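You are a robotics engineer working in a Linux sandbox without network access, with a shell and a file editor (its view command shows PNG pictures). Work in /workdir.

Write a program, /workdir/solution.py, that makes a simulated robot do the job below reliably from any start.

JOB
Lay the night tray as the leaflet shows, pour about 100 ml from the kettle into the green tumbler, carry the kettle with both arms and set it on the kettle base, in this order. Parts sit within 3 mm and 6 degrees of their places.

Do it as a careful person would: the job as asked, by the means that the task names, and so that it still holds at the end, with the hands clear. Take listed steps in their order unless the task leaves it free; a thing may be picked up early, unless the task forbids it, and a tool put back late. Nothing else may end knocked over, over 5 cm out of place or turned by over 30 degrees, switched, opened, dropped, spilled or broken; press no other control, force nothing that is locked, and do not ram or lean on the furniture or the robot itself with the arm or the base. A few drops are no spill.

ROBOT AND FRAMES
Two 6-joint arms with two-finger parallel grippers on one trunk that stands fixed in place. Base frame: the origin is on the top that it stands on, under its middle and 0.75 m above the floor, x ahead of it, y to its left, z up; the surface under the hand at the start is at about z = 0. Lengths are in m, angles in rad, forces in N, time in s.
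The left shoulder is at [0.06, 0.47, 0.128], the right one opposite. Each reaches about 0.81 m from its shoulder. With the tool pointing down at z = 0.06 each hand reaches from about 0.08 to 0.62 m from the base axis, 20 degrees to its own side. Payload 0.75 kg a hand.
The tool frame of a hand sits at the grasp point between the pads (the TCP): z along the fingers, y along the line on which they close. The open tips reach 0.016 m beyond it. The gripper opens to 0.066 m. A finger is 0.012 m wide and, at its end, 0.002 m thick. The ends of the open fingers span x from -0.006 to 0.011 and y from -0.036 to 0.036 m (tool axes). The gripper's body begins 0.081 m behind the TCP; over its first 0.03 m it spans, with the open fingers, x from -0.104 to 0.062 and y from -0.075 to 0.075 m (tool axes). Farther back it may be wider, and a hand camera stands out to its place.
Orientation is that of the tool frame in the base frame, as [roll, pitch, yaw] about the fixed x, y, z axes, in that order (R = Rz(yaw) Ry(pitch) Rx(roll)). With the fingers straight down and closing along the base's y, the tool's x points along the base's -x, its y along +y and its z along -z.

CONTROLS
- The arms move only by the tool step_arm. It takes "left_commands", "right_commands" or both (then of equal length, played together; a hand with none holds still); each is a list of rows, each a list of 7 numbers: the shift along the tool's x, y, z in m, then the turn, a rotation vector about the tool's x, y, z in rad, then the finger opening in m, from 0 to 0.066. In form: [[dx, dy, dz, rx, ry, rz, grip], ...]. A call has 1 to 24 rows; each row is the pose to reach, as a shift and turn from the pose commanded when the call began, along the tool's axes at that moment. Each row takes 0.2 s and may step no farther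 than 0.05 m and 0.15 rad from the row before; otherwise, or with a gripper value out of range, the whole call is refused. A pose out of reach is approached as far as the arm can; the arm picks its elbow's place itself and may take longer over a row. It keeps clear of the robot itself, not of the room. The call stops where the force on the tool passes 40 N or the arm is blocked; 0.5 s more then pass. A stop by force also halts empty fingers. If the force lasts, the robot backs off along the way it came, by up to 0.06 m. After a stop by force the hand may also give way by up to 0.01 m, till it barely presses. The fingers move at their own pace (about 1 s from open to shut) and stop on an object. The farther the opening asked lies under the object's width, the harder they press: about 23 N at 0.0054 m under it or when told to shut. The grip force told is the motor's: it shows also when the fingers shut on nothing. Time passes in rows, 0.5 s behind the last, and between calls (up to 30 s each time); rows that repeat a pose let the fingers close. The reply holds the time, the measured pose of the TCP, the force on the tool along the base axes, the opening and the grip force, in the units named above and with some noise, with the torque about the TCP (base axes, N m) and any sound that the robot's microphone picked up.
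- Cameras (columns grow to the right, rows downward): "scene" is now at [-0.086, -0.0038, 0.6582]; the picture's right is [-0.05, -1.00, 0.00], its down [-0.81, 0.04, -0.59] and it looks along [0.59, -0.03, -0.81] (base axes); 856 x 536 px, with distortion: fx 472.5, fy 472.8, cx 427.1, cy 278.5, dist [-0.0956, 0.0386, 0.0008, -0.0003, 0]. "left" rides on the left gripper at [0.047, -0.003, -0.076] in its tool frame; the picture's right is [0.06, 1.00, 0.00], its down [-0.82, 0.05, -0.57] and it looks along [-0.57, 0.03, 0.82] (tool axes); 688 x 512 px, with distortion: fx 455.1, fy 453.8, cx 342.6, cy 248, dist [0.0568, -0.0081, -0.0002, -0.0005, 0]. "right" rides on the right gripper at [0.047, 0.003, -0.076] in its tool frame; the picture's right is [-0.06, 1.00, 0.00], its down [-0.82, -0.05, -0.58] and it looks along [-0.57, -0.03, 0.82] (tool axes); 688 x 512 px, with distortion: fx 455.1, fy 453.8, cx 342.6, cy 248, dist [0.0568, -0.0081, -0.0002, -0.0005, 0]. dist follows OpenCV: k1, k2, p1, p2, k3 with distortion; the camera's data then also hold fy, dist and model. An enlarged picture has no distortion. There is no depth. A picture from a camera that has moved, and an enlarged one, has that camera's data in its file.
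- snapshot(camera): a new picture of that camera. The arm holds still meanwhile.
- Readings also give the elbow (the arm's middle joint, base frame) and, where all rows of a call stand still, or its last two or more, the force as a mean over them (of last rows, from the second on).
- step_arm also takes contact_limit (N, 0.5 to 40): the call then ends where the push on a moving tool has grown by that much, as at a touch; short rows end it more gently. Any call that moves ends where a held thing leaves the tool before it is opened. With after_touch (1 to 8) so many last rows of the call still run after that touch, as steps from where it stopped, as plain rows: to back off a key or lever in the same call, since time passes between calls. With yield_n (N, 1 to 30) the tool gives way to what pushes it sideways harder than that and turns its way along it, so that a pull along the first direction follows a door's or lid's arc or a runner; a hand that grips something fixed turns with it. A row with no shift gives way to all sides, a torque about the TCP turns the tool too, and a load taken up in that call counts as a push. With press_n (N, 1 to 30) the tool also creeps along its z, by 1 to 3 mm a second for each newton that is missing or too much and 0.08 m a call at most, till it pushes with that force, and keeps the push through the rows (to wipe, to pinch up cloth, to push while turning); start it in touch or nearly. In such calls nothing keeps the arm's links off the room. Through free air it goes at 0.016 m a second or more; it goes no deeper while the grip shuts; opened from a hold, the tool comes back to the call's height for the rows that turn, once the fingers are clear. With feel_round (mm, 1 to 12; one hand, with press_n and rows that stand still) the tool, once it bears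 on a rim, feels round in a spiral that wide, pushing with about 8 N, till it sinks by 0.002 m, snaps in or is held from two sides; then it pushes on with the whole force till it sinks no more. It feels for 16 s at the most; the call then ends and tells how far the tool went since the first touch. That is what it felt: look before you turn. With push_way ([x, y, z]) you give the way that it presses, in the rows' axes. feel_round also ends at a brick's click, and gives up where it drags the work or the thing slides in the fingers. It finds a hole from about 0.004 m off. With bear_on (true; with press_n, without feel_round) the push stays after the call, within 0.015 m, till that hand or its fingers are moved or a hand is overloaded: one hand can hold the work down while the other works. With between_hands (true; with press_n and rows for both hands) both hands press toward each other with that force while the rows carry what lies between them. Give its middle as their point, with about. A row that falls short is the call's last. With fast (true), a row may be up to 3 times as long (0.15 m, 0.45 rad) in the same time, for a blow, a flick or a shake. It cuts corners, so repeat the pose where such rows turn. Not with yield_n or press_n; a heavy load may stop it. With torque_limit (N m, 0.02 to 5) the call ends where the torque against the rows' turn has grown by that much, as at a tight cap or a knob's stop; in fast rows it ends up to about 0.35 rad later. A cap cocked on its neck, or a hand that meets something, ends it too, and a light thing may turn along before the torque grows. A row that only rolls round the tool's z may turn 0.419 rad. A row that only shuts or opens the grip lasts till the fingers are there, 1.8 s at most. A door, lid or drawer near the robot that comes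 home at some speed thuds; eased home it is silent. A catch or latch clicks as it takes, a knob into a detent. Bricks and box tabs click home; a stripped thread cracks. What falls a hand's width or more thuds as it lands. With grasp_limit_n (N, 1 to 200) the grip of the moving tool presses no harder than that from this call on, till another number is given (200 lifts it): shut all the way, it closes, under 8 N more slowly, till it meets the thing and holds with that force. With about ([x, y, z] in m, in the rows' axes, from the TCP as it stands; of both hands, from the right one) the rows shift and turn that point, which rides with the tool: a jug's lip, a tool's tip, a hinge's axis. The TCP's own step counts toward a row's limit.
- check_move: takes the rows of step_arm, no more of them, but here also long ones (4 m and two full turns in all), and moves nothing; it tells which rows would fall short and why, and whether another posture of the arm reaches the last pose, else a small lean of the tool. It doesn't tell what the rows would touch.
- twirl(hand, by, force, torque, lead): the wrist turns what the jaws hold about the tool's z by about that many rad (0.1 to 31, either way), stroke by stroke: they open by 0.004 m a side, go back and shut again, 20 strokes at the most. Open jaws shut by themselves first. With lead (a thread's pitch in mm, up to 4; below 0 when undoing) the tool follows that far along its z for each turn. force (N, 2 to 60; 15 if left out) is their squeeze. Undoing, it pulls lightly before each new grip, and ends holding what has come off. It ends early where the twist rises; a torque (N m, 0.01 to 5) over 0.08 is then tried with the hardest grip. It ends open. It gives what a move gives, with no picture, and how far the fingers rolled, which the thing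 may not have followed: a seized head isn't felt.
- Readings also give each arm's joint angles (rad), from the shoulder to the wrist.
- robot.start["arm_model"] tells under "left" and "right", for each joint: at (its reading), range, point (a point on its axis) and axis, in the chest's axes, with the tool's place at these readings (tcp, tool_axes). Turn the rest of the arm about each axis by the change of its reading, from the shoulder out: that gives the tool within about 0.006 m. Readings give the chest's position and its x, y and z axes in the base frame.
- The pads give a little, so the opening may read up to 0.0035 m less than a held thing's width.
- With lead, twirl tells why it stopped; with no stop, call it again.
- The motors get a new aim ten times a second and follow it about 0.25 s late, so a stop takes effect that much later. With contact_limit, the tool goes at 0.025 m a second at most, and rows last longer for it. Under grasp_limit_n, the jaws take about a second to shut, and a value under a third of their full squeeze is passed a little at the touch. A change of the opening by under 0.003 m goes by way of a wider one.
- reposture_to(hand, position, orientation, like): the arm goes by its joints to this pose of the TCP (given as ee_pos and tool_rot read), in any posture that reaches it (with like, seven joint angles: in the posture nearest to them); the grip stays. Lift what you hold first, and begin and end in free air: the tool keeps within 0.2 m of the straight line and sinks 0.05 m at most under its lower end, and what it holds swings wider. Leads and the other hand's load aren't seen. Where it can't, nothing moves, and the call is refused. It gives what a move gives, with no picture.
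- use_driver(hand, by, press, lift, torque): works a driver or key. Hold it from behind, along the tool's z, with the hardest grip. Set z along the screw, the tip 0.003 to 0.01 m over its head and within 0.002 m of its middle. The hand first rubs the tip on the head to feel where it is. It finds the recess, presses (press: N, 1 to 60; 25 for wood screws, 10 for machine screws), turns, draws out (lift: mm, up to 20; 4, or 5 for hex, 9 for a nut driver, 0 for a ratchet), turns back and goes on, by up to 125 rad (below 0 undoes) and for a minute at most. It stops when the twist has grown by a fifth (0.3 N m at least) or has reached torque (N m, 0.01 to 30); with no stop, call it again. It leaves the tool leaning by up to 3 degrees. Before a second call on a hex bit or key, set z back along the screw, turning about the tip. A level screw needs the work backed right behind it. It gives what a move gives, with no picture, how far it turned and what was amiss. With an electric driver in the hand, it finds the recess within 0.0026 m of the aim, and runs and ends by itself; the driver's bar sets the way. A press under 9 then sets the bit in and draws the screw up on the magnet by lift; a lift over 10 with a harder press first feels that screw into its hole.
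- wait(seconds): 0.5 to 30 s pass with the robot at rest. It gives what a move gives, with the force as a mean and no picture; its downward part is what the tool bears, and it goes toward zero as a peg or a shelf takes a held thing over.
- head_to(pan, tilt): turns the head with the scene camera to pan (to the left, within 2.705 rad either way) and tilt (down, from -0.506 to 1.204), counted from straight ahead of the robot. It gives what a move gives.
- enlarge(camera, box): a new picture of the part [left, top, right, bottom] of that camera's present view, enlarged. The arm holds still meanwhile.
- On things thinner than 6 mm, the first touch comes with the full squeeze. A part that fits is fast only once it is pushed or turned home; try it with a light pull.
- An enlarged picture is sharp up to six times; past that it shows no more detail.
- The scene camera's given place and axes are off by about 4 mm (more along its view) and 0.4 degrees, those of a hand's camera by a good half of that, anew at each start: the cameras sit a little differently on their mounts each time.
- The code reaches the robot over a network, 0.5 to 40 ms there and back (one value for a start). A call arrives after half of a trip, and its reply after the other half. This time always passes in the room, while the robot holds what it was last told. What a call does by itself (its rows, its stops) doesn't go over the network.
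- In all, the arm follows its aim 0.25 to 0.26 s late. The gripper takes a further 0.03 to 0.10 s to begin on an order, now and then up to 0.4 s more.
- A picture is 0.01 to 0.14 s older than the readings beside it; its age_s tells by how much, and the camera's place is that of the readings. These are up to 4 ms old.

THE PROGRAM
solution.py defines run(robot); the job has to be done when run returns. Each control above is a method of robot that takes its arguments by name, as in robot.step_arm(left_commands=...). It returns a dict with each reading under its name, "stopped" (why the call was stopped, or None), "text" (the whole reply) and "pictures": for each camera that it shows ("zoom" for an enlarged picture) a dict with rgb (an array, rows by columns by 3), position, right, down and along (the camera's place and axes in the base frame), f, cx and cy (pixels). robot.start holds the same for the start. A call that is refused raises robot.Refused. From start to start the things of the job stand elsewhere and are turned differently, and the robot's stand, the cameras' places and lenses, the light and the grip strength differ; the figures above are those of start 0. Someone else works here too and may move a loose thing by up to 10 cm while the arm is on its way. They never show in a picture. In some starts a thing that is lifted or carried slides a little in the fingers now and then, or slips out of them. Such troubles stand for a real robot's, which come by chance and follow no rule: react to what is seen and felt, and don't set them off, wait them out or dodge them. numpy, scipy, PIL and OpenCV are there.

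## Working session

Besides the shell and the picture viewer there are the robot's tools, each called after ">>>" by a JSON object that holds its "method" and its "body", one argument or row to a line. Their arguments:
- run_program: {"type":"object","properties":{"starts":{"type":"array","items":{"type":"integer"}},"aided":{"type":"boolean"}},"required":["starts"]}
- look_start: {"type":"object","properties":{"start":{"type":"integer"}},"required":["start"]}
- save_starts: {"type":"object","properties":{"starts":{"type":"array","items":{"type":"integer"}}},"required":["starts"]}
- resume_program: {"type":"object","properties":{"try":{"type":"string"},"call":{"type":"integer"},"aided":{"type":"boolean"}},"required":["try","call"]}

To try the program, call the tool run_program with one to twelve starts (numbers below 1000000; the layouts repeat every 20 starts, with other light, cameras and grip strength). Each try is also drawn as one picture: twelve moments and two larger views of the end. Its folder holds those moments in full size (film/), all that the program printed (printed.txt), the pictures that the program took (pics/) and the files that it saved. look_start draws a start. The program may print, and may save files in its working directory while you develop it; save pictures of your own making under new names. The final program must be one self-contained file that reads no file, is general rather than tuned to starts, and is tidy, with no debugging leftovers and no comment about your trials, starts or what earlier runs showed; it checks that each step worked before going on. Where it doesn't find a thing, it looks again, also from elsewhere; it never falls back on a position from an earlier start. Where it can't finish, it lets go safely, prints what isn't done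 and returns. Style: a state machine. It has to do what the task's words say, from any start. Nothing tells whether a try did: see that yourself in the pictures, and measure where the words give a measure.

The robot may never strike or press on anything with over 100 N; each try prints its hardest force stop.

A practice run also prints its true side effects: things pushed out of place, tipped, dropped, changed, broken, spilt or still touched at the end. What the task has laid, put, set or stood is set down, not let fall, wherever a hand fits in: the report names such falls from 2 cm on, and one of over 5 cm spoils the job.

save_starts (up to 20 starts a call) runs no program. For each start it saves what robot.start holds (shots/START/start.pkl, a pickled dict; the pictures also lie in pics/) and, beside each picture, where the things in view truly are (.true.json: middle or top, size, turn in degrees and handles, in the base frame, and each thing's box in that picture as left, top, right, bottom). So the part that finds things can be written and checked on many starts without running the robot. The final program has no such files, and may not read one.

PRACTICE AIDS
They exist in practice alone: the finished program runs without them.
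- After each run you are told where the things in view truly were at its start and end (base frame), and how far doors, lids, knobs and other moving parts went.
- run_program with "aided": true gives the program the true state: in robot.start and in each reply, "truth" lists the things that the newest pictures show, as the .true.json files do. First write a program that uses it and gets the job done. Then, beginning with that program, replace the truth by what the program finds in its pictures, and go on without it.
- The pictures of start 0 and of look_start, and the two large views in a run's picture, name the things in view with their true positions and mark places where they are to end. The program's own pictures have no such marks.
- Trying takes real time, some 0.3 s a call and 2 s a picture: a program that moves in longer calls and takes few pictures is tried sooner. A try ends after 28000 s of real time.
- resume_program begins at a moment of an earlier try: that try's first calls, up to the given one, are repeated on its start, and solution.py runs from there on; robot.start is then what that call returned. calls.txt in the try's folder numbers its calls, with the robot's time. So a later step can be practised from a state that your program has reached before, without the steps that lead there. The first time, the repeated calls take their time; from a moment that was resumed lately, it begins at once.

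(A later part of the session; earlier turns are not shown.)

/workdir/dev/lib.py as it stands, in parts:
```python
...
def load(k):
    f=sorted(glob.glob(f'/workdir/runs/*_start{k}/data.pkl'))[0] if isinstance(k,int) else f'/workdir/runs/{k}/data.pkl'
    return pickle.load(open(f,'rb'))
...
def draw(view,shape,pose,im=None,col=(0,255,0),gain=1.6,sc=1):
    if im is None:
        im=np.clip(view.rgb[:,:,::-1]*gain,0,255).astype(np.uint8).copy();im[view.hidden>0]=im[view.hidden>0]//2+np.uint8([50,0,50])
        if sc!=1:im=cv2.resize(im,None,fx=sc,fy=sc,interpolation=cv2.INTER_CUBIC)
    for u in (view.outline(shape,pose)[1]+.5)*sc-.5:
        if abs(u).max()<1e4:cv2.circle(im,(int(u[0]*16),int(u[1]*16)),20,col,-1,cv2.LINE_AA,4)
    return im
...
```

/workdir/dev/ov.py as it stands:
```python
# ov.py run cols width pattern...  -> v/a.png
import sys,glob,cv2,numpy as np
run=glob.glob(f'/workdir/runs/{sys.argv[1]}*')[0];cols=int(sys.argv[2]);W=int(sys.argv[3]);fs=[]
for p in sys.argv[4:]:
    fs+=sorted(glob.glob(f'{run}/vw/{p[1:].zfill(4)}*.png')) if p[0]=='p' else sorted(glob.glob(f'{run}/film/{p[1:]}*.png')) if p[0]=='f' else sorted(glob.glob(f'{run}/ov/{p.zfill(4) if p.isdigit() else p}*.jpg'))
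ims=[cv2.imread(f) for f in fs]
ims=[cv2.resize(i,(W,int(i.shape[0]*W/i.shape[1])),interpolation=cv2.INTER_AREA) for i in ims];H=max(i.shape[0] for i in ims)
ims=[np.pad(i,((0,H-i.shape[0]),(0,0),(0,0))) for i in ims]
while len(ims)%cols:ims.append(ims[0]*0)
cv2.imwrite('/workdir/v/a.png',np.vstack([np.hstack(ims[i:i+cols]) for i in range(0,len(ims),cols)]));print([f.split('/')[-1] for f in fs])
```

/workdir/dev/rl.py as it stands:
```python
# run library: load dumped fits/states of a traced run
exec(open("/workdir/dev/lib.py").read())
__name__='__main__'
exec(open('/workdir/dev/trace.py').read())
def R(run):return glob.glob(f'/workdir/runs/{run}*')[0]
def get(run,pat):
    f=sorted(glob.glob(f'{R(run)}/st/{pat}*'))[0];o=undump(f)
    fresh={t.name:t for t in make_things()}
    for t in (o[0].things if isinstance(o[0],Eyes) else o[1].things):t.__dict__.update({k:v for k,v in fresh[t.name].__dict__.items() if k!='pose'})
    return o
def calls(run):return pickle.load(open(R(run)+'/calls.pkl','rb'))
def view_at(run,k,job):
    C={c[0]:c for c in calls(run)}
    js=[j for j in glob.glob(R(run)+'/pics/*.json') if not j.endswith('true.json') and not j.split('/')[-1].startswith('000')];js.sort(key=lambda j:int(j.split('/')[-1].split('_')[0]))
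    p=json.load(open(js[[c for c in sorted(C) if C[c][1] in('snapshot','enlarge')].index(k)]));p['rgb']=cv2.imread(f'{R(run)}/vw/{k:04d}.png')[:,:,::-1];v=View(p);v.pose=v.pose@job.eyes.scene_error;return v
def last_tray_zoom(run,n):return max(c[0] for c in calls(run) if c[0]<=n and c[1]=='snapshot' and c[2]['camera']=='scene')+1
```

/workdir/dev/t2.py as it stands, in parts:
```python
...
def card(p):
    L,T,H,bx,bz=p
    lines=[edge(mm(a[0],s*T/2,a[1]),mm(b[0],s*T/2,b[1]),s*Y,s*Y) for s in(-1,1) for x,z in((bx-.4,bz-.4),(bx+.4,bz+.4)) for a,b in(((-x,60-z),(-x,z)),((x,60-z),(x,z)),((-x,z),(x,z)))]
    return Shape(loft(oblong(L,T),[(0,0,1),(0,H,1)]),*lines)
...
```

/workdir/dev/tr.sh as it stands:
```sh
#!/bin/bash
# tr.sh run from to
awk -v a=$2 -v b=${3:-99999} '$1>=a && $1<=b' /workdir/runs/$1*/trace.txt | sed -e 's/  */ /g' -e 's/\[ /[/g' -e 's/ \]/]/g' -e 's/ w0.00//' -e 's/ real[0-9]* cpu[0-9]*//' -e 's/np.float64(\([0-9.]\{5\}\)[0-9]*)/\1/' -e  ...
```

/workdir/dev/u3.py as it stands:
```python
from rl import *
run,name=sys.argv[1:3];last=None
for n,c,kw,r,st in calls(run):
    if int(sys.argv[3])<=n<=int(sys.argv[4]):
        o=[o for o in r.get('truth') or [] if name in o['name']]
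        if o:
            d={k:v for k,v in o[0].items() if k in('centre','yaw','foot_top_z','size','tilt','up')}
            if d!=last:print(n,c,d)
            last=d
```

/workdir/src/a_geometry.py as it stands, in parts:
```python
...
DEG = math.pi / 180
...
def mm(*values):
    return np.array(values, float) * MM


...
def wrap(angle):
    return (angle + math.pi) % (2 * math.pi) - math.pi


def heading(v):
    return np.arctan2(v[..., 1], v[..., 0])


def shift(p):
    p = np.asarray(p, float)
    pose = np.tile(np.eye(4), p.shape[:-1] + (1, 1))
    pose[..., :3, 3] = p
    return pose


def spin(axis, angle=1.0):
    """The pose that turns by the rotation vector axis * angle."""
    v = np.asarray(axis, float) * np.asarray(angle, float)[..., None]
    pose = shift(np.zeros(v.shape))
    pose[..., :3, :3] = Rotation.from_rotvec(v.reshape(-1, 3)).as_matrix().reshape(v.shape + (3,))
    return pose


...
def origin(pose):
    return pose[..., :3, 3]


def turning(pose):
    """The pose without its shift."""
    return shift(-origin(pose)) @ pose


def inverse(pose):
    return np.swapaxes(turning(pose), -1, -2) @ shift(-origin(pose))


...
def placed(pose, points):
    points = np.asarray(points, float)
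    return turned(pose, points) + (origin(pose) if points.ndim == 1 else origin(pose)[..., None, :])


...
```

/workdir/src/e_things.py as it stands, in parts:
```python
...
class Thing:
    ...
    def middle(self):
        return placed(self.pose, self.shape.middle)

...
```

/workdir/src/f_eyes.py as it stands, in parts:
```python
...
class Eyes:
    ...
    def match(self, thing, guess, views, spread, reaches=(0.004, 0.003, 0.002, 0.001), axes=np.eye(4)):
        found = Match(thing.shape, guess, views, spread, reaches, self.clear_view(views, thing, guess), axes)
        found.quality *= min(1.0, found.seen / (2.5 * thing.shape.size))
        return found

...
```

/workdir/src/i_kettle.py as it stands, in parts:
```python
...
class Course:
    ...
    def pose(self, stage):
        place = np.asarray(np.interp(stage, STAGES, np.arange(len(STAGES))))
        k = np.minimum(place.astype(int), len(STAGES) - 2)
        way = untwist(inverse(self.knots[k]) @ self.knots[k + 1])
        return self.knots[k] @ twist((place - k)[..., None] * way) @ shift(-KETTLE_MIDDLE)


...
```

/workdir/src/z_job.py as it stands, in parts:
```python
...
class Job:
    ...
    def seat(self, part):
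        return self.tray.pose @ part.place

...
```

```bash
cd /workdir; ls runs/015_start40/ov | sed -n 30,70p | tr '\n' ' '; ls runs/015_start40; python - <<'E'
import pickle
C=pickle.load(open('/workdir/runs/015_start40/calls.pkl','rb'))
for n,c,kw,r,st in C:
    if n in (101,123,130,150):
        for o in r.get('truth') or []:
            if 'card' in o['name']: print(n,o)
E
```

```text
0095_match_tray.jpg 0101_match_holder.jpg 0104_match_before_hand_card.jpg 0107_match_card.jpg 0112_match_held_card.jpg 0117_match_held_card.jpg 0117_match_tray.jpg 0123_match_held_card.jpg 0123_match_tray.jpg 0130_match_card.jpg 0130_match_holder.jpg 0132_match_before_hand_card.jpg 0135_match_card.jpg 0140_match_held_card.jpg 0144_match_held_card.jpg 0144_match_tray.jpg 0150_match_held_card.jpg 0150_match_tray.jpg 0154_match_held_card.jpg 0154_match_tray.jpg 0160_match_held_card.jpg 0160_match_tray.jpg 0164_match_held_card.jpg 0164_match_tray.jpg 0170_match_held_card.jpg 0170_match_tray.jpg 0174_match_held_card.jpg 0174_match_tray.jpg 0180_match_held_card.jpg 0180_match_tray.jpg 0184_match_held_card.jpg 0184_match_tray.jpg 0188_match_held_card.jpg 0188_match_tray.jpg 0192_match_held_card.jpg 0192_match_tray.jpg 0198_match_held_card.jpg 0198_match_tray.jpg 0202_match_held_card.jpg 0202_match_tray.jpg 0206_match_held_card.jpg calls.pkl
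calls.txt
film
film.png
ov
pics
printed.txt
solution.py
st
trace.txt
vw
101 {'name': 'card holder', 'centre': [0.217, 0.123, 0.02], 'size': [0.06, 0.024, 0.03], 'yaw': 87.0, 'tilt': 0, 'foot_top_z': [0.005, 0.035]}
101 {'name': 'good night card', 'centre': [0.305, -0.22, 0.038], 'size': [0.07, 0.002, 0.06], 'yaw': -90.0, 'tilt': 0, 'foot_top_z': [0.008, 0.068]}
123 {'name': 'card holder', 'centre': [0.216, 0.123, 0.02], 'size': [0.06, 0.024, 0.03], 'yaw': 87.0, 'tilt': 0, 'foot_top_z': [0.005, 0.035]}
123 {'name': 'good night card', 'centre': [0.216, 0.125, 0.049], 'size': [0.07, 0.002, 0.06], 'yaw': -93.0, 'tilt': 1, 'foot_top_z': [0.019, 0.08]}
130 {'name': 'card holder', 'centre': [0.216, 0.123, 0.02], 'size': [0.06, 0.024, 0.03], 'yaw': 87.0, 'tilt': 0, 'foot_top_z': [0.005, 0.035]}
130 {'name': 'good night card', 'centre': [0.216, 0.125, 0.049], 'size': [0.07, 0.002, 0.06], 'yaw': -93.0, 'tilt': 0, 'foot_top_z': [0.019, 0.079]}
150 {'name': 'card holder', 'centre': [0.216, 0.124, 0.02], 'size': [0.06, 0.024, 0.03], 'yaw': 86.0, 'tilt': 0, 'foot_top_z': [0.005, 0.035]}
150 {'name': 'good night card', 'centre': [0.216, 0.119, 0.049], 'size': [0.07, 0.002, 0.06], 'yaw': -93.0, 'tilt': 0, 'foot_top_z': [0.019, 0.079]}
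```

```bash
cd /workdir; python dev/u3.py 015_start40 night 100 210 | cut -c1-220; python dev/ov.py 015_start40 2 900 0123_match_held 0130_match_card 0150_match_held 0160_match_held
```

```text
100 snapshot {'centre': [0.255, 0.171, 0.008], 'size': [0.25, 0.12, 0.015], 'yaw': -93.0, 'tilt': 0, 'foot_top_z': [0.0, 0.015]}
138 step_arm {'centre': [0.254, 0.171, 0.008], 'size': [0.25, 0.12, 0.015], 'yaw': -93.0, 'tilt': 0, 'foot_top_z': [0.0, 0.015]}
['0123_match_held_card.jpg', '0130_match_card.jpg', '0150_match_held_card.jpg', '0160_match_held_card.jpg']
```

View /workdir/v/a.png

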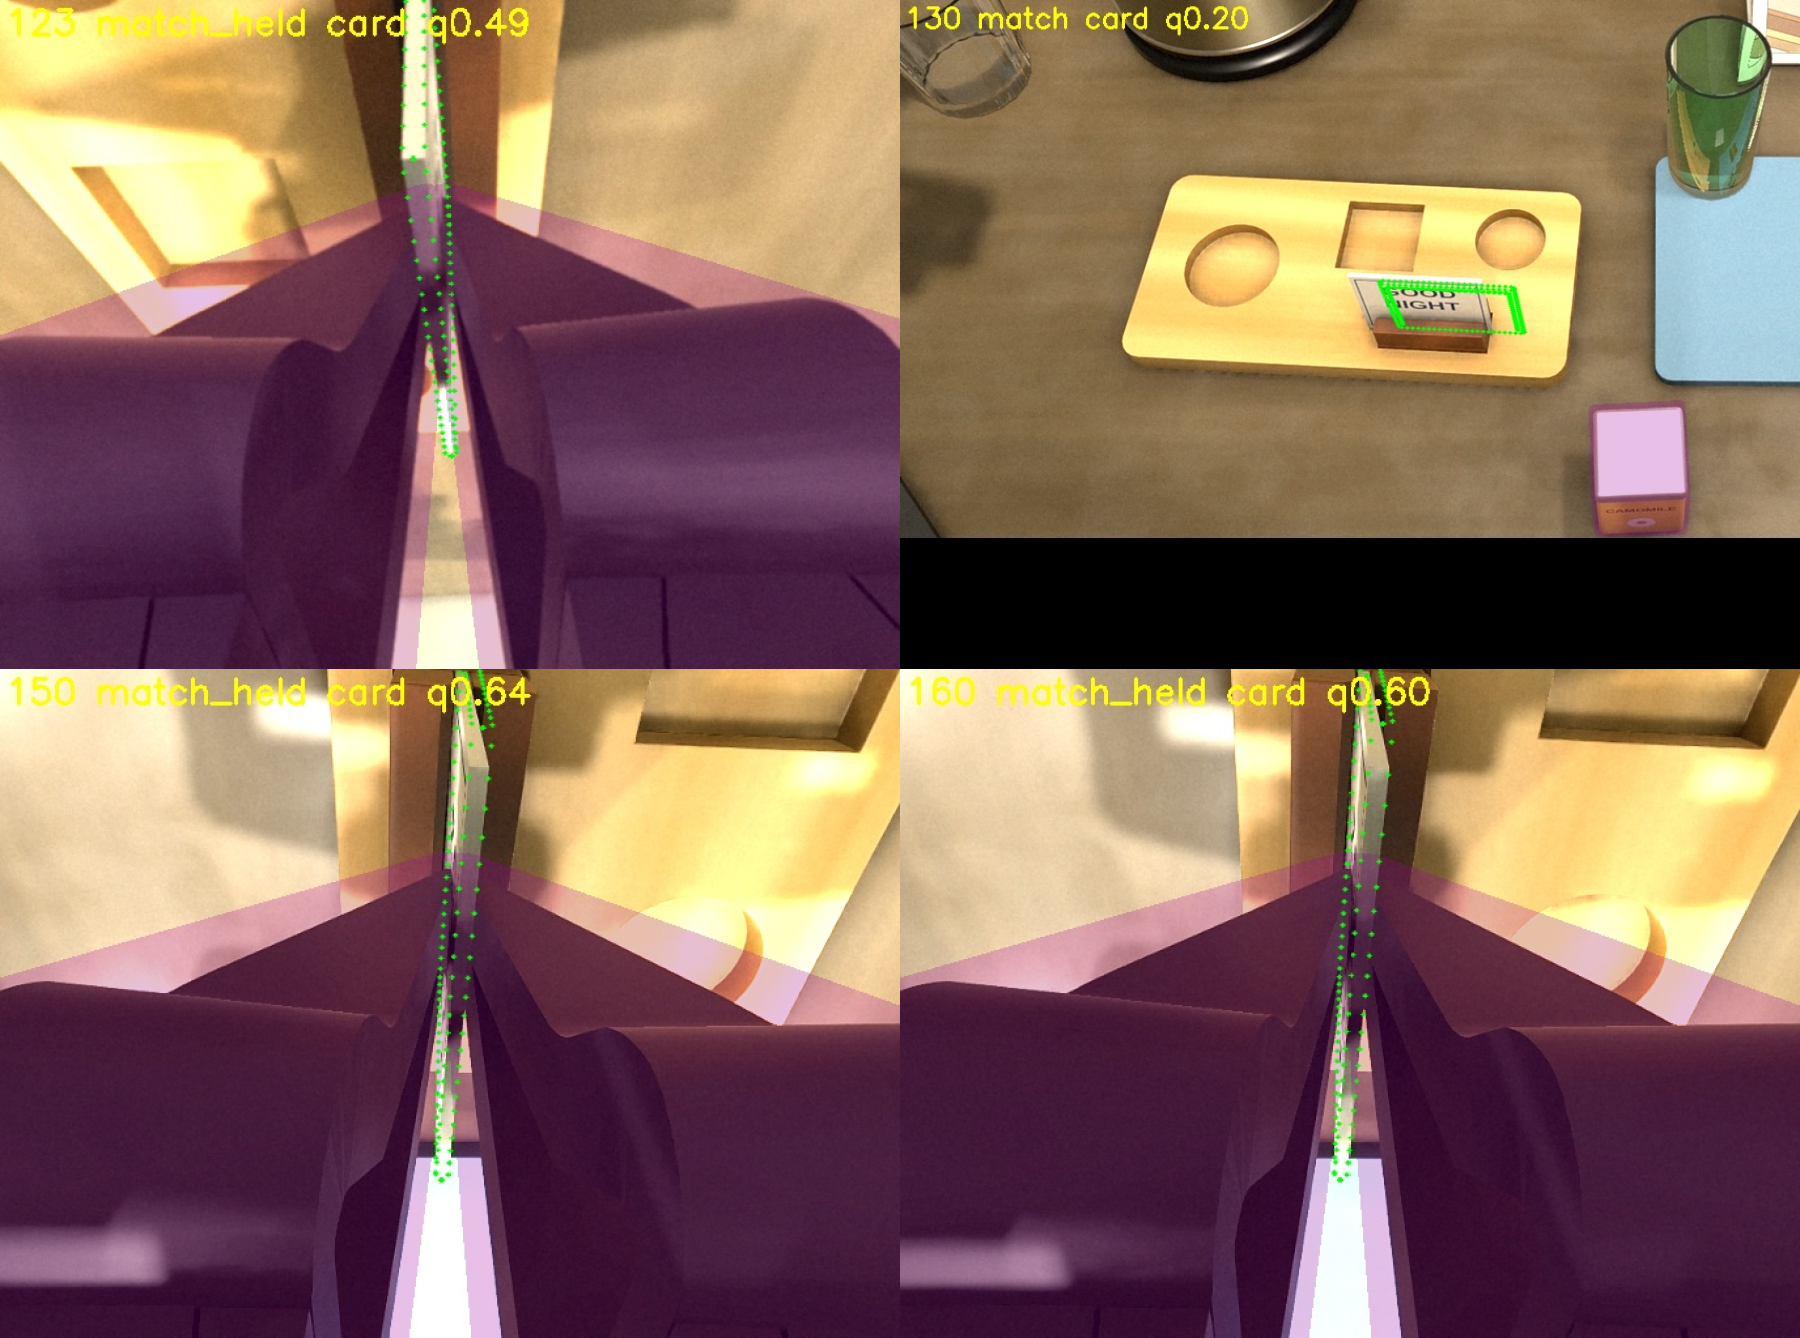

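```bash
cd /workdir; for s in 49 52; do echo == $s; dev/tr.sh 015_start$s 95 175 | grep -v "match tray" | head -75 | cut -c1-120; python dev/u3.py 015_start$s "good night" 100 175 | cut -c1-130 | sed -e "s/'size': \[[^]]*\],//" ; done
```

```text
== 49
 96 match_held card holder q0.82 seen277 [1.3 -0.1 -1.1]mm [-0.2 -2.8 -0.1]deg
 96 RELEASE card holder clock181
 98 grip (0.041,) ['40.7 0.0N']
 99 LOOK card holder clock186
 103 match card holder q0.78 seen382 [0.3 0.5 0.3]mm [-0.3 -0.1 0.2]deg
 103 CHOOSE card holder clock193
 104 plan card right cost2.1 final1 lean20>20 h46 roll0 from[311. -221. 8.6] to[229.5 109.4 18.6]
 104 REACH card clock193
 106 match_before_hand card q0.87 seen177 [1. -0.7 0.9]mm [0.3 -0.8 -0.]deg
 107 settle 1 calls [0.9 -0.2 0.8] [0.2 -0. -0.1]
 107 GRASP card clock200
 110 settle 3 calls [-0.3 -1. 1.9] [0. 0.1 -0.1]
 111 match card q0.75 seen181 [-0.5 0.1 1.]mm [0.2 0.9 -0.1]deg
 113 grip (0.0,) ['0.8 33.3N']
 113 LIFT card clock207
 116 match_held card q0.80 seen110 [-0.5 -0.6 -0.8]mm [-0.1 0.2 -0.2]deg
 116 CARRY card clock209
 116 plan card right cost0.7 final1 lean19>20 h47 roll0 from[310.1 -220.7 46.9] to[229.5 109.4 18.6]
 118 ALIGN card clock216
 121 match_held card q0.65 seen100 [0.9 -0.1 -1.4]mm [0.1 0.3 -0.]deg
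 121 INSERT card clock217
 122 settle 1 calls [-0.2 0.1 2.6] [0.2 -0.2 -0.1]
 125 settle 3 calls [-0.3 -0.1 6.9] [0.3 0.1 -0.]
 127 match_held card q0.43 seen67 [0.2 -0. 0.4]mm [-0. -0.4 0.1]deg
 128 ALIGN card clock225
 131 match_held card q0.66 seen102 [0.1 -0. -0.1]mm [0. -0.1 0.]deg
 131 INSERT card clock226
 132 settle 1 calls [0.2 -0.2 2.9] [-0.2 0.1 -0.1]
 133 settle 1 calls [0.3 0.7 6.3] [0.1 -0.1 -0.2]
 135 match_held card q0.44 seen67 [0.1 -0. 0.2]mm [-0. 0.1 0.]deg
 136 ALIGN card clock231
 139 match_held card q0.71 seen102 [-0.1 0. -0.2]mm [0. -0. 0.]deg
 139 INSERT card clock232
 140 settle 1 calls [-0.6 -0.5 2.5] [-0.3 0.1 0.1]
 141 settle 1 calls [-0.1 0.7 6.7] [0.2 0. 0.]
 143 match_held card q0.43 seen66 [-0.1 -0. 0.3]mm [-0. 0.2 -0.]deg
 144 ALIGN card clock237
 147 match_held card q0.66 seen102 [0. 0. -0.1]mm [0. -0.2 0.]deg
 147 INSERT card clock238
 150 settle 3 calls [-0.4 0.4 2.7] [-0. -0.1 0.2]
 151 settle 1 calls [0.1 0.6 6.8] [0.2 -0.2 -0.2]
 153 match_held card q0.43 seen67 [0.2 -0. 0.1]mm [-0. -0.1 0.]deg
 154 ALIGN card clock246
 157 match_held card q0.69 seen102 [-0.2 0. -0.1]mm [0. -0. 0.]deg
 157 INSERT card clock247
 158 settle 1 calls [-0. 0.4 2.7] [-0.3 0.1 0.3]
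 159 settle 1 calls [-0.1 0.4 6.8] [0.3 0. -0.1]
 161 match_held card q0.43 seen67 [0.2 -0. 0.2]mm [-0. -0. 0.]deg
 162 ALIGN card clock252
 165 match_held card q0.69 seen102 [-0.2 -0. -0.]mm [0. 0.1 0.]deg
 165 INSERT card clock253
 168 settle 3 calls [-0.3 -0.7 3.2] [0. 0.1 0.2]
 173 settle 5 calls [-0.3 0.9 11.9] [0.3 0.1 -0.]
 175 match_held card q0.49 seen87 [1. -0.1 4.5]mm [-0. -0.2 0.1]deg
100 step_arm {'centre': [0.305, -0.22, 0.038],  'yaw': -90.0, 'tilt': 0, 'foot_top_z': [0.008, 0.068]}
114 step_arm {'centre': [0.305, -0.219, 0.075],  'yaw': -90.0, 'tilt': 0, 'foot_top_z': [0.045, 0.105]
116 enlarge {'centre': [0.305, -0.219, 0.075],  'yaw': -90.0, 'tilt': 0, 'foot_top_z': [0.045, 0.106]}
117 step_arm {'centre': [0.19, -0.014, 0.16],  'yaw': -90.0, 'tilt': 1, 'foot_top_z': [0.13, 0.191]}
118 step_arm {'centre': [0.226, 0.112, 0.09],  'yaw': -89.0, 'tilt': 1, 'foot_top_z': [0.06, 0.121]}
119 step_arm {'centre': [0.226, 0.111, 0.079],  'yaw': -90.0, 'tilt': 1, 'foot_top_z': [0.048, 0.109]}
121 enlarge {'centre': [0.226, 0.111, 0.078],  'yaw': -90.0, 'tilt': 1, 'foot_top_z': [0.048, 0.108]}
122 step_arm {'centre': [0.227, 0.112, 0.071],  'yaw': -90.0, 'tilt': 1, 'foot_top_z': [0.041, 0.102]}
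123 step_arm {'centre': [0.226, 0.114, 0.049],  'yaw': -90.0, 'tilt': 0, 'foot_top_z': [0.019, 0.079]}
124 step_arm {'centre': [0.226, 0.111, 0.05],  'yaw': -90.0, 'tilt': 1, 'foot_top_z': [0.02, 0.08]}
125 step_arm {'centre': [0.227, 0.112, 0.049],  'yaw': -90.0, 'tilt': 0, 'foot_top_z': [0.019, 0.079]}
128 step_arm {'centre': [0.226, 0.11, 0.063],  'yaw': -89.0, 'tilt': 1, 'foot_top_z': [0.033, 0.094]}
129 step_arm {'centre': [0.226, 0.111, 0.077],  'yaw': -90.0, 'tilt': 1, 'foot_top_z': [0.047, 0.108]}
132 step_arm {'centre': [0.227, 0.112, 0.072],  'yaw': -90.0, 'tilt': 0, 'foot_top_z': [0.042, 0.102]}
133 step_arm {'centre': [0.227, 0.113, 0.049],  'yaw': -90.0, 'tilt': 0, 'foot_top_z': [0.019, 0.079]}
136 step_arm {'centre': [0.226, 0.11, 0.064],  'yaw': -89.0, 'tilt': 1, 'foot_top_z': [0.033, 0.094]}
137 step_arm {'centre': [0.226, 0.111, 0.077],  'yaw': -89.0, 'tilt': 1, 'foot_top_z': [0.047, 0.108]}
140 step_arm {'centre': [0.226, 0.112, 0.071],  'yaw': -90.0, 'tilt': 0, 'foot_top_z': [0.041, 0.102]}
141 step_arm {'centre': [0.226, 0.113, 0.049],  'yaw': -90.0, 'tilt': 0, 'foot_top_z': [0.019, 0.079]}
144 step_arm {'centre': [0.226, 0.111, 0.064],  'yaw': -89.0, 'tilt': 1, 'foot_top_z': [0.034, 0.095]}
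145 step_arm {'centre': [0.226, 0.11, 0.077],  'yaw': -89.0, 'tilt': 1, 'foot_top_z': [0.046, 0.107]}
147 enlarge {'centre': [0.226, 0.11, 0.077],  'yaw': -89.0, 'tilt': 1, 'foot_top_z': [0.047, 0.108]}
148 step_arm {'centre': [0.227, 0.11, 0.07],  'yaw': -90.0, 'tilt': 1, 'foot_top_z': [0.039, 0.1]}
149 step_arm {'centre': [0.227, 0.112, 0.081],  'yaw': -90.0, 'tilt': 0, 'foot_top_z': [0.051, 0.111]}
150 step_arm {'centre': [0.226, 0.112, 0.072],  'yaw': -90.0, 'tilt': 0, 'foot_top_z': [0.041, 0.102]}
151 step_arm {'centre': [0.227, 0.113, 0.049],  'yaw': -90.0, 'tilt': 0, 'foot_top_z': [0.019, 0.079]}
154 step_arm {'centre': [0.226, 0.112, 0.064],  'yaw': -89.0, 'tilt': 1, 'foot_top_z': [0.033, 0.094]}
155 step_arm {'centre': [0.226, 0.111, 0.077],  'yaw': -89.0, 'tilt': 1, 'foot_top_z': [0.046, 0.107]}
156 snapshot {'centre': [0.226, 0.111, 0.077],  'yaw': -89.0, 'tilt': 1, 'foot_top_z': [0.046, 0.108]}
157 enlarge {'centre': [0.226, 0.111, 0.077],  'yaw': -89.0, 'tilt': 1, 'foot_top_z': [0.047, 0.108]}
158 step_arm {'centre': [0.226, 0.112, 0.071],  'yaw': -90.0, 'tilt': 1, 'foot_top_z': [0.041, 0.102]}
159 step_arm {'centre': [0.226, 0.113, 0.049],  'yaw': -90.0, 'tilt': 0, 'foot_top_z': [0.019, 0.079]}
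162 step_arm {'centre': [0.226, 0.11, 0.064],  'yaw': -90.0, 'tilt': 1, 'foot_top_z': [0.033, 0.094]}
163 step_arm {'centre': [0.226, 0.11, 0.077],  'yaw': -89.0, 'tilt': 1, 'foot_top_z': [0.046, 0.107]}
164 snapshot {'centre': [0.226, 0.11, 0.077],  'yaw': -89.0, 'tilt': 1, 'foot_top_z': [0.046, 0.108]}
165 enlarge {'centre': [0.226, 0.11, 0.077],  'yaw': -89.0, 'tilt': 1, 'foot_top_z': [0.047, 0.108]}
166 step_arm {'centre': [0.227, 0.11, 0.071],  'yaw': -90.0, 'tilt': 1, 'foot_top_z': [0.04, 0.101]}
167 step_arm {'centre': [0.227, 0.113, 0.084],  'yaw': -90.0, 'tilt': 0, 'foot_top_z': [0.054, 0.114]}
168 step_arm {'centre': [0.226, 0.111, 0.067],  'yaw': -90.0, 'tilt': 1, 'foot_top_z': [0.037, 0.098]}
169 step_arm {'centre': [0.227, 0.114, 0.049],  'yaw': -90.0, 'tilt': 0, 'foot_top_z': [0.019, 0.079]}
170 step_arm {'centre': [0.227, 0.112, 0.05],  'yaw': -90.0, 'tilt': 1, 'foot_top_z': [0.02, 0.081]}
171 step_arm {'centre': [0.227, 0.114, 0.049],  'yaw': -90.0, 'tilt': 0, 'foot_top_z': [0.018, 0.079]}
172 step_arm {'centre': [0.225, 0.111, 0.054],  'yaw': -90.0, 'tilt': 1, 'foot_top_z': [0.023, 0.085]}
173 step_arm {'centre': [0.226, 0.113, 0.049],  'yaw': -90.0, 'tilt': 1, 'foot_top_z': [0.018, 0.079]}
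== 52
 97 settle 3 calls [-0.3 0. 2.4] [-0.2 0.1 0.1]
 103 match_held card holder q0.79 seen274 [-0.1 0.1 0.1]mm [0. 0.4 -0.1]deg
 103 RELEASE card holder clock191
 105 grip (0.041,) ['41.0 0.0N']
 106 LOOK card holder clock196
 110 match card holder q0.84 seen366 [0. -0.2 0.]mm [-0.2 0. 0.1]deg
 110 CHOOSE card holder clock203
 111 plan card right cost1.6 final1 lean0>0 h46 roll0 from[305.9 -318.8 7.3] to[227.7 12.9 18.5]
 111 REACH card clock203
 113 match_before_hand card q0.84 seen158 [1.7 -1.3 5.8]mm [-1.2 0.3 0.1]deg
 114 settle 1 calls [1.7 0.9 1.8] [0.1 -0.4 -0.1]
 114 GRASP card clock209
 115 settle 1 calls [0.7 0.7 1.2] [-0.2 0.1 -0.2]
 116 match card q0.77 seen130 [1.1 -0.1 -1.]mm [0. -0.2 -0.2]deg
 118 grip (0.0,) ['1.0 24.5N']
 118 LIFT card clock214
 121 match_held card q0.67 seen100 [-0.6 -0.7 -3.]mm [-0.1 -0.1 -0.]deg
 121 CARRY card clock215
 121 plan card right cost0.3 final1 lean2>0 h51 roll0 from[303.1 -324. 46.3] to[227.7 12.9 18.5]
 122 ALIGN card clock220
 125 match_held card q0.80 seen119 [-1.1 -0.1 2.]mm [-0.1 0. -0.]deg
 125 INSERT card clock220
 126 settle 1 calls [0.8 0.8 1.9] [0.2 -0. -0.2]
 129 settle 3 calls [-0.4 0.5 5.4] [-0.1 -0. 0.1]
 131 match_held card q0.58 seen86 [0.9 0. 0.8]mm [0. 0.3 -0.1]deg
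 131 RELEASE card clock226
 133 grip (0.019,) ['19.0 0.0N']
 134 LOOK card clock231
 138 match card holder q0.71 seen76 [-0.5 0.4 0.2]mm [-0.3 -0. -0.2]deg
 138 match card q0.41 seen415 [-15.7 0.1 -0.1]mm [-3.6 -0.1 -0.]deg
 138 CHOOSE card clock237
 138 plan card left cost1.7 final1 lean4>0 h46 roll0 from[227.9 15.6 18.5] to[227.8 13. 18.5]
 138 REACH card clock237
 140 match_before_hand card q0.72 seen137 [-3.6 -2.8 5.5]mm [-0.4 -0.1 -0.1]deg
 142 match_before_hand card q0.71 seen140 [0.2 -0.1 0.2]mm [0.1 0.2 0.]deg
 143 settle 1 calls [1.2 0.9 1.] [-0.2 0.1 0.2]
 143 GRASP card clock247
 144 settle 1 calls [1. -0.5 1.8] [0.2 -0. -0.2]
 145 match card q0.73 seen178 [-1.7 1. -0.9]mm [0.9 0.9 -0.5]deg
 147 grip (0.0,) ['1.0 24.4N']
 147 LIFT card clock252
 150 match_held card q0.79 seen113 [-0. -0.3 0.1]mm [0.2 -1. 0.]deg
 150 CARRY card clock253
 150 plan card left cost0.4 final1 lean4>1 h48 roll0 from[225.6 21.8 59.6] to[227.8 13. 18.5]
 151 ALIGN card clock254
 154 match_held card q0.78 seen114 [0.5 -0. -0.6]mm [-0.1 0.8 0.]deg
 154 INSERT card clock255
 157 settle 3 calls [0.6 -0.1 0.8] [-0.1 -0.1 0.1]
 158 settle 1 calls [0.3 -0.7 7.3] [-0.5 -0.1 -0.2]
 160 match_held card q0.55 seen86 [-0. 0.1 -0.3]mm [-0. 0.5 0.]deg
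 161 ALIGN card clock263
 164 match_held card q0.77 seen111 [-0.5 -0.2 0.4]mm [0. -0.4 -0.1]deg
 164 INSERT card clock264
 165 settle 1 calls [0.9 0.3 1.2] [0.1 0. 0.1]
 166 settle 1 calls [0.2 -0.3 6.7] [-0.1 -0. -0.1]
 168 match_held card q0.53 seen83 [-1.4 0.1 0.8]mm [-0. 2.1 0.1]deg
 169 ALIGN card clock269
 172 match_held card q0.77 seen116 [-0.1 -0.1 0.1]mm [0.1 -0.4 0.]deg
 172 INSERT card clock270
 173 settle 1 calls [-0. 0.2 0.3] [0.3 0.1 0.1]
 174 settle 1 calls [0.2 -0.4 7.5] [-0.3 -0. -0.2]
100 step_arm {'centre': [0.305, -0.32, 0.038],  'yaw': -90.0, 'tilt': 0, 'foot_top_z': [0.008, 0.068]}
117 step_arm {'centre': [0.306, -0.32, 0.038],  'yaw': -90.0, 'tilt': 1, 'foot_top_z': [0.008, 0.068]}
119 step_arm {'centre': [0.303, -0.323, 0.075],  'yaw': -90.0, 'tilt': 2, 'foot_top_z': [0.045, 0.105]
121 enlarge {'centre': [0.303, -0.323, 0.075],  'yaw': -90.0, 'tilt': 2, 'foot_top_z': [0.045, 0.106]}
122 step_arm {'centre': [0.226, 0.012, 0.093],  'yaw': -90.0, 'tilt': 1, 'foot_top_z': [0.063, 0.124]}
123 step_arm {'centre': [0.227, 0.014, 0.087],  'yaw': -90.0, 'tilt': 0, 'foot_top_z': [0.057, 0.117]}
126 step_arm {'centre': [0.227, 0.013, 0.072],  'yaw': -90.0, 'tilt': 0, 'foot_top_z': [0.042, 0.102]}
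127 step_arm {'centre': [0.226, 0.013, 0.049],  'yaw': -90.0, 'tilt': 0, 'foot_top_z': [0.019, 0.079]}
128 step_arm {'centre': [0.226, 0.011, 0.052],  'yaw': -90.0, 'tilt': 1, 'foot_top_z': [0.022, 0.082]}
129 step_arm {'centre': [0.226, 0.012, 0.049],  'yaw': -90.0, 'tilt': 1, 'foot_top_z': [0.019, 0.079]}
130 snapshot {'centre': [0.226, 0.013, 0.049],  'yaw': -90.0, 'tilt': 1, 'foot_top_z': [0.019, 0.079]}
132 step_arm {'centre': [0.226, 0.013, 0.049],  'yaw': -90.0, 'tilt': 0, 'foot_top_z': [0.019, 0.079]}
146 step_arm {'centre': [0.226, 0.013, 0.049],  'yaw': -90.0, 'tilt': 3, 'foot_top_z': [0.019, 0.079]}
147 wait {'centre': [0.226, 0.013, 0.049],  'yaw': -90.0, 'tilt': 4, 'foot_top_z': [0.019, 0.079]}
148 step_arm {'centre': [0.224, 0.014, 0.085],  'yaw': -90.0, 'tilt': 4, 'foot_top_z': [0.055, 0.115]}
151 step_arm {'centre': [0.226, 0.006, 0.089],  'yaw': -90.0, 'tilt': 1, 'foot_top_z': [0.059, 0.119]}
152 step_arm {'centre': [0.226, 0.005, 0.082],  'yaw': -90.0, 'tilt': 0, 'foot_top_z': [0.052, 0.112]}
154 enlarge {'centre': [0.226, 0.005, 0.082],  'yaw': -90.0, 'tilt': 0, 'foot_top_z': [0.051, 0.112]}
155 step_arm {'centre': [0.225, 0.005, 0.069],  'yaw': -90.0, 'tilt': 0, 'foot_top_z': [0.039, 0.099]}
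156 step_arm {'centre': [0.226, 0.006, 0.075],  'yaw': -90.0, 'tilt': 0, 'foot_top_z': [0.045, 0.106]}
157 step_arm {'centre': [0.226, 0.006, 0.069],  'yaw': -90.0, 'tilt': 0, 'foot_top_z': [0.039, 0.099]}
158 step_arm {'centre': [0.227, 0.005, 0.049],  'yaw': -90.0, 'tilt': 0, 'foot_top_z': [0.019, 0.079]}
161 step_arm {'centre': [0.227, 0.007, 0.063],  'yaw': -90.0, 'tilt': 1, 'foot_top_z': [0.032, 0.094]}
162 step_arm {'centre': [0.226, 0.006, 0.078],  'yaw': -90.0, 'tilt': 1, 'foot_top_z': [0.048, 0.109]}
164 enlarge {'centre': [0.226, 0.006, 0.079],  'yaw': -90.0, 'tilt': 1, 'foot_top_z': [0.048, 0.109]}
165 step_arm {'centre': [0.227, 0.006, 0.07],  'yaw': -90.0, 'tilt': 1, 'foot_top_z': [0.04, 0.1]}
166 step_arm {'centre': [0.227, 0.005, 0.049],  'yaw': -90.0, 'tilt': 0, 'foot_top_z': [0.018, 0.079]}
168 enlarge {'centre': [0.227, 0.005, 0.049],  'yaw': -90.0, 'tilt': 0, 'foot_top_z': [0.019, 0.079]}
169 step_arm {'centre': [0.226, 0.007, 0.064],  'yaw': -90.0, 'tilt': 1, 'foot_top_z': [0.033, 0.094]}
170 step_arm {'centre': [0.225, 0.005, 0.079],  'yaw': -90.0, 'tilt': 1, 'foot_top_z': [0.049, 0.11]}
172 enlarge {'centre': [0.225, 0.005, 0.08],  'yaw': -90.0, 'tilt': 1, 'foot_top_z': [0.049, 0.11]}
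173 step_arm {'centre': [0.226, 0.005, 0.069],  'yaw': -90.0, 'tilt': 1, 'foot_top_z': [0.038, 0.099]}
174 step_arm {'centre': [0.227, 0.005, 0.049],  'yaw': -90.0, 'tilt': 0, 'foot_top_z': [0.019, 0.079]}
```

```bash
cd /workdir; cat dev/lib.py; cat > dev/c1.py <<'E'
from rl import *
for run in ['013_start49','014_start41','014_start42','014_start49','014_start57','015_start40','015_start43','015_start45','015_start48','015_start52']:
    try:C={c[0]:c for c in calls(run)}
    except Exception as e: print(run,e);continue
    for f in sorted(glob.glob(R(run)+'/st/s*_choose.pkl')):
        n=int(f.split('/')[-1][1:5]);job=get(run,f.split('/')[-1])[1]
        tr=None
        for k in range(n,n-8,-1):
            t={o['name']:o for o in C[k][3].get('truth') or []} if k in C else {}
            if 'good night card' in t and 'night tray' in t and 'card holder' in t: tr=t;break
        if not tr or abs(tr['good night card']['centre'][2]-0.049)>0.002: continue
        T=shift(tr['night tray']['centre'])@spin(Z,tr['night tray']['yaw']*DEG)
        if abs(wrap(heading(T[:3,0])-heading(job.tray.pose[:3,0])))>1: T=T@spin(Z,math.pi)
        T=shift(origin(T))@turning(job.tray.pose)
        c=placed(inverse(T),np.array(tr['good night card']['centre']))*1e3;h=placed(inverse(T),np.array(tr['card holder']['centre']))*1e3
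        print(run,n,'true card',c[:2]-[50,-35],'holder',h[:2]-[50,-35],'mine',placed(inverse(job.seat(job.card)),job.card.middle())[:2]*1e3, job.card in job.laid)
E
python dev/c1.py
```

```text
import glob,pickle,json,time,sys
for f in sorted(glob.glob('/workdir/src/*.py')): exec(compile(open(f).read(),f,'exec'))
np.set_printoptions(precision=4,suppress=True,linewidth=170)
class Fake:
    def __init__(s,k): s.start=pickle.load(open(f'/workdir/shots/{k}/start.pkl','rb'))
def truth(k):
    th={}
    for f in glob.glob(f'/workdir/shots/{k}/pics/*.true.json'):
        for o in json.load(open(f))['things']: th.setdefault(o['name'],o)
    return th
def flat(o,z=0): return shift([o['centre'][0],o['centre'][1],z])@spin(Z,o['yaw']*DEG)
def load(k):
    f=sorted(glob.glob(f'/workdir/runs/*_start{k}/data.pkl'))[0] if isinstance(k,int) else f'/workdir/runs/{k}/data.pkl'
    return pickle.load(open(f,'rb'))
ZOOMED=[20,21,22,23,24,25,26,27,28,30,31,32,33,35,36,37,39]
sys.path.insert(0,'/workdir');from mont import montage
def draw(view,shape,pose,im=None,col=(0,255,0),gain=1.6,sc=1):
    if im is None:
        im=np.clip(view.rgb[:,:,::-1]*gain,0,255).astype(np.uint8).copy();im[view.hidden>0]=im[view.hidden>0]//2+np.uint8([50,0,50])
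        if sc!=1:im=cv2.resize(im,None,fx=sc,fy=sc,interpolation=cv2.INTER_CUBIC)
    for u in (view.outline(shape,pose)[1]+.5)*sc-.5:
        if abs(u).max()<1e4:cv2.circle(im,(int(u[0]*16),int(u[1]*16)),20,col,-1,cv2.LINE_AA,4)
    return im
def around(view,im,P,size,out=240,text=''):
    c=view.project(np.asarray(P));r=max(8,int(size/view.grain(np.asarray(P))));c=np.clip(c,0,np.array(im.shape[1::-1])-1)
    o=cv2.resize(cv2.getRectSubPix(im,(r,r),tuple(map(float,c))),(out,out),interpolation=cv2.INTER_AREA);cv2.putText(o,text,(2,14),0,.45,(0,255,255),1);return o
```

```bash
cd /workdir; python - <<'E'
import pickle
C=pickle.load(open('/workdir/runs/015_start40/calls.pkl','rb'))
for n,c,kw,r,st in C:
    if n in (130,): print([o['name'] for o in r.get('truth')])
E
```

```text
['bamboo night tray', 'green tumbler', 'camomile tin', 'mini honey jar', 'card holder', 'good night card', 'kettle', 'kettle base', 'mug', 'kettle lid', 'glass', 'kettle switch', 'mug', 'night tray leaflet', 'spray trigger', 'night board']
```

```bash
cd /workdir; sed -i "s/'night tray' in t/'bamboo night tray' in t/; s/tr\['night tray'\]/tr['bamboo night tray']/g" dev/c1.py; python dev/c1.py
```

```text
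014_start41 162 true card [-1.   0.9] holder [-1.1 -0.1] mine [27.  93.2] False
014_start41 188 true card [-1.   0.9] holder [-1.1 -0.1] mine [-307.1  269.5] False
014_start41 219 true card [-1.   0.9] holder [-1.1 -0.1] mine [-321.3  231.8] False
014_start41 253 true card [-1.   0.9] holder [-1.1 -0.1] mine [201.6 189.5] False
014_start41 287 true card [-1.  1.] holder [-1.1 -0.1] mine [201.8 186.6] False
014_start42 174 true card [-2.5 -3. ] holder [ 0.2 -0.6] mine [-476.4  213.2] False
014_start42 178 true card [-2.6 -3. ] holder [ 0.2 -0.7] mine [-476.5  213.7] False
014_start42 182 true card [-2.6 -3. ] holder [ 0.2 -0.7] mine [-476.5  213.7] False
014_start42 186 true card [-2.5 -3. ] holder [ 0.2 -0.6] mine [-476.6  213.7] False
014_start42 190 true card [-2.6 -3. ] holder [ 0.2 -0.7] mine [-476.5  213.7] False
014_start57 237 true card [-1.1  0.9] holder [-1.1  0.9] mine [-0.4  0.8] True
014_start57 274 true card [-1.2  0.8] holder [-1.2  0.8] mine [0. 0.] True
014_start57 282 true card [-1.2  0.8] holder [-1.2  0.8] mine [ 0. -0.] True
014_start57 290 true card [-1.2  0.8] holder [-1.2  0.8] mine [0. 0.] True
014_start57 298 true card [-1.2  0.8] holder [-1.2  0.8] mine [-0.  0.] True
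014_start57 316 true card [-1.2  0.8] holder [-1.2  0.8] mine [-0.  0.] True
014_start57 356 true card [-0.3  0.7] holder [-0.3  0.7] mine [0. 0.] True
014_start57 391 true card [-0.3  0.7] holder [-0.2  0.7] mine [0. 0.] True
014_start57 432 true card [-0.3  1.7] holder [-0.3  0.6] mine [ 0. -0.] True
014_start57 437 true card [-0.3  1.7] holder [-0.3  0.6] mine [-0.  0.] True
014_start57 442 true card [-0.4  1.6] holder [-0.3  0.6] mine [0. 0.] True
014_start57 447 true card [-0.4  1.6] holder [-0.3  0.6] mine [ 0. -0.] True
015_start40 130 true card [-2.1 -1.6] holder [-0.1 -1.5] mine [-2.9  0.7] False
015_start43 131 true card [-0.5 -1.1] holder [-0.6 -0.1] mine [-1.1 -0.8] True
015_start45 130 true card [0.7 1.2] holder [-0.3  1.1] mine [-0.2  1.4] True
015_start45 159 true card [0.7 1.2] holder [-0.3  1.1] mine [-0.2  1.4] True
015_start45 189 true card [-0.3  1.1] holder [-0.3  1.1] mine [-0.4  1.4] True
015_start45 222 true card [-0.3  1.1] holder [-0.3  1.1] mine [-0.4  1.4] True
015_start45 417 true card [-0.3  1.1] holder [-0.3  1.1] mine [-0.4  1.4] True
015_start48 130 true card [-1.  -0.1] holder [-0.  -0.1] mine [-2.   2.1] False
015_start48 155 true card [1.  0.1] holder [-0.9 -0. ] mine [0.9 1.4] True
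015_start48 181 true card [1.  0.1] holder [-0.9 -0. ] mine [1.  1.4] True
015_start48 213 true card [1.  0.1] holder [-0.9 -0.1] mine [1.  1.4] True
015_start48 242 true card [2.  0.2] holder [0. 0.] mine [1.1 1.4] True
015_start48 289 true card [2.  0.2] holder [0. 0.] mine [1.1 1.4] True
015_start48 293 true card [1.9 0.2] holder [-0. -0.] mine [1.  1.5] True
015_start48 297 true card [1.9 0.2] holder [-0. -0.] mine [0.9 1.5] True
015_start48 301 true card [1.9 0.2] holder [-0. -0.] mine [0.8 1.5] True
015_start48 305 true card [1.8 0.2] holder [-0. -0.] mine [0.8 1.5] True
015_start48 309 true card [1.8 0.2] holder [-0. -0.] mine [0.8 1.5] True
015_start48 313 true card [1.8 0.2] holder [-0.1 -0. ] mine [0.8 1.5] True
015_start52 138 true card [-2.7  1.4] holder [-0.7  1.4] mine [-2.7  2. ] False
```

```bash
cd /workdir; cat > dev/c2.py <<'E'
from rl import *
np.set_printoptions(precision=1)
ims=[]
for run in ['015_start40','015_start43','015_start45','015_start48','015_start49','015_start52']:
    C={c[0]:c for c in calls(run)};cnt=0
    for f in sorted(glob.glob(R(run)+'/st/f*_match_held_card.pkl')):
        n=int(f.split('/')[-1][1:5]);t={}
        for k in range(n-6,n+1): t.update({o['name']:o for o in C[k][3].get('truth') or []})
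        if abs(t['good night card']['centre'][2]-0.049)>0.0015: continue
        cnt+=1
        if cnt>3: break
        eyes,card,a,kw=get(run,f.split('/')[-1]);arm,views=a
        tray=eyes.things[2]
        seat=tray.pose@card.place
        # tray as seen in this view
        ft=eyes.match(tray,tray.pose,views[:1],(0.004,0.02),(0.004,0.002,0.001));seat=ft.pose@card.place
        T=shift(t['bamboo night tray']['centre'])@turning(tray.pose)
        c=placed(inverse(T),np.array(t['good night card']['centre']))*1e3
        out=[]
        for zs in (1e-5,):
            spread=[0.003,0.001,zs],[0.03,1e-4,0.02]
            fits=[eyes.match(card,seat@shift(mm(x,0,0)),views[:1],spread,(0.002,0.001),seat) for x in range(-12,13,2)]
            m=max(fits,key=lambda m:m.quality);out.append((placed(inverse(seat),placed(m.pose,card.shape.middle))*1e3,round(m.quality,2),[round(f.quality,2) for f in fits]))
        print(run,n,arm.side,'true',c[:2]-[50,-35],'hold',(placed(inverse(seat),card.middle())*1e3),*out[0][:2],np.array(out[0][2])*10)
        im=draw(views[0],card.shape,m.pose,gain=1.2);ims.append(cv2.resize(im[:,250:440],None,fx=1.5,fy=1.5))
cv2.imwrite('v/a.png',np.hstack(ims[::2][:7]))
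E
python dev/c2.py
```

```text
015_start40 123 right true [-2.1 -1.6] hold [-0.8 -1.  31.9] [-2.1 -0.6 30. ] 0.43 [4.1 4.1 4.1 4.1 4.3 4.3 3.9 3.9 1.9 1.7 1.8 1.9 2.4]
015_start40 150 left true [ 3.9 -0.3] hold [-0.8  0.1 34.3] [ 4.4  0.2 30. ] 0.76 [3.  3.1 3.3 5.2 5.2 4.7 4.4 7.5 7.2 7.6 4.8 4.5 5. ]
015_start40 160 left true [ 5.9 -0.2] hold [ 0.2 -0.2 34.3] [ 6.1  0.  30. ] 0.69 [2.9 3.3 3.3 3.6 3.8 4.9 4.7 5.  6.9 6.9 6.5 5.1 4. ]
015_start43 125 right true [-0.6 -0.1] hold [ 0.6 -0.5 31.4] [-0.2 -0.4 30. ] 0.61 [5.3 6.  5.2 4.7 5.2 5.9 6.1 5.1 4.5 4.4 4.  4.2 4. ]
015_start45 124 right true [0.7 1.2] hold [ 0.   0.8 30.4] [-0.2  0.6 30. ] 0.45 [4.1 3.2 3.5 3.5 3.2 4.  4.5 4.  3.2 3.4 2.9 2.8 3.2]
015_start48 122 right true [-1.  -0.2] hold [-1.  -0.1 30.8] [-2.   0.1 30. ] 0.55 [4.  3.2 3.  3.3 4.3 5.5 5.5 3.3 3.5 2.5 2.4 2.8 2.7]
015_start48 148 left true [1. 0.] hold [ 0.4  0.  31.6] [ 0.9 -0.1 30. ] 0.7 [4.  5.2 5.2 5.2 5.4 5.1 7.  7.  6.8 5.6 5.2 5.2 5. ]
015_start49 127 right true [-2.3  1.6] hold [ 0.6  1.2 33.7] [-4.2 -0.1 30. ] 0.25 [1.8 2.2 2.3 2.3 2.5 2.5 2.4 2.3 1.9 1.7 1.8 2.2 2.4]
015_start49 135 right true [-3.3  1.6] hold [-0.4  1.2 33.7] [-4.8  0.3 30. ] 0.25 [2.3 2.3 2.5 2.4 2.5 2.1 2.1 2.  1.7 1.7 1.9 2.1 2.1]
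015_start49 143 right true [-3.3  0.6] hold [-0.4  0.9 33.7] [-9.   0.2 30. ] 0.26 [2.5 2.5 2.6 2.3 2.4 2.3 2.2 1.7 1.8 1.9 2.3 1.9 1.9]
015_start52 131 right true [-2.7  1.4] hold [ 0.1  1.2 32.5] [-6.  -0.8 30. ] 0.4 [3.9 3.9 3.7 4.  3.9 3.7 2.4 2.2 2.2 1.9 2.  1.9 2.2]
015_start52 160 left true [5.3 2.4] hold [ 0.1  1.5 33.9] [ 3.2 -0.2 30. ] 0.28 [2.  1.6 2.3 2.2 1.8 2.  2.2 2.4 2.8 2.7 2.4 2.6 2.3]
015_start52 168 left true [5.3 2.4] hold [-0.3  1.4 34. ] [ 7.3 -0.4 30. ] 0.26 [2.  1.6 2.  2.2 1.8 2.  2.  2.3 2.5 2.6 2.6 2.6 2.6]
```

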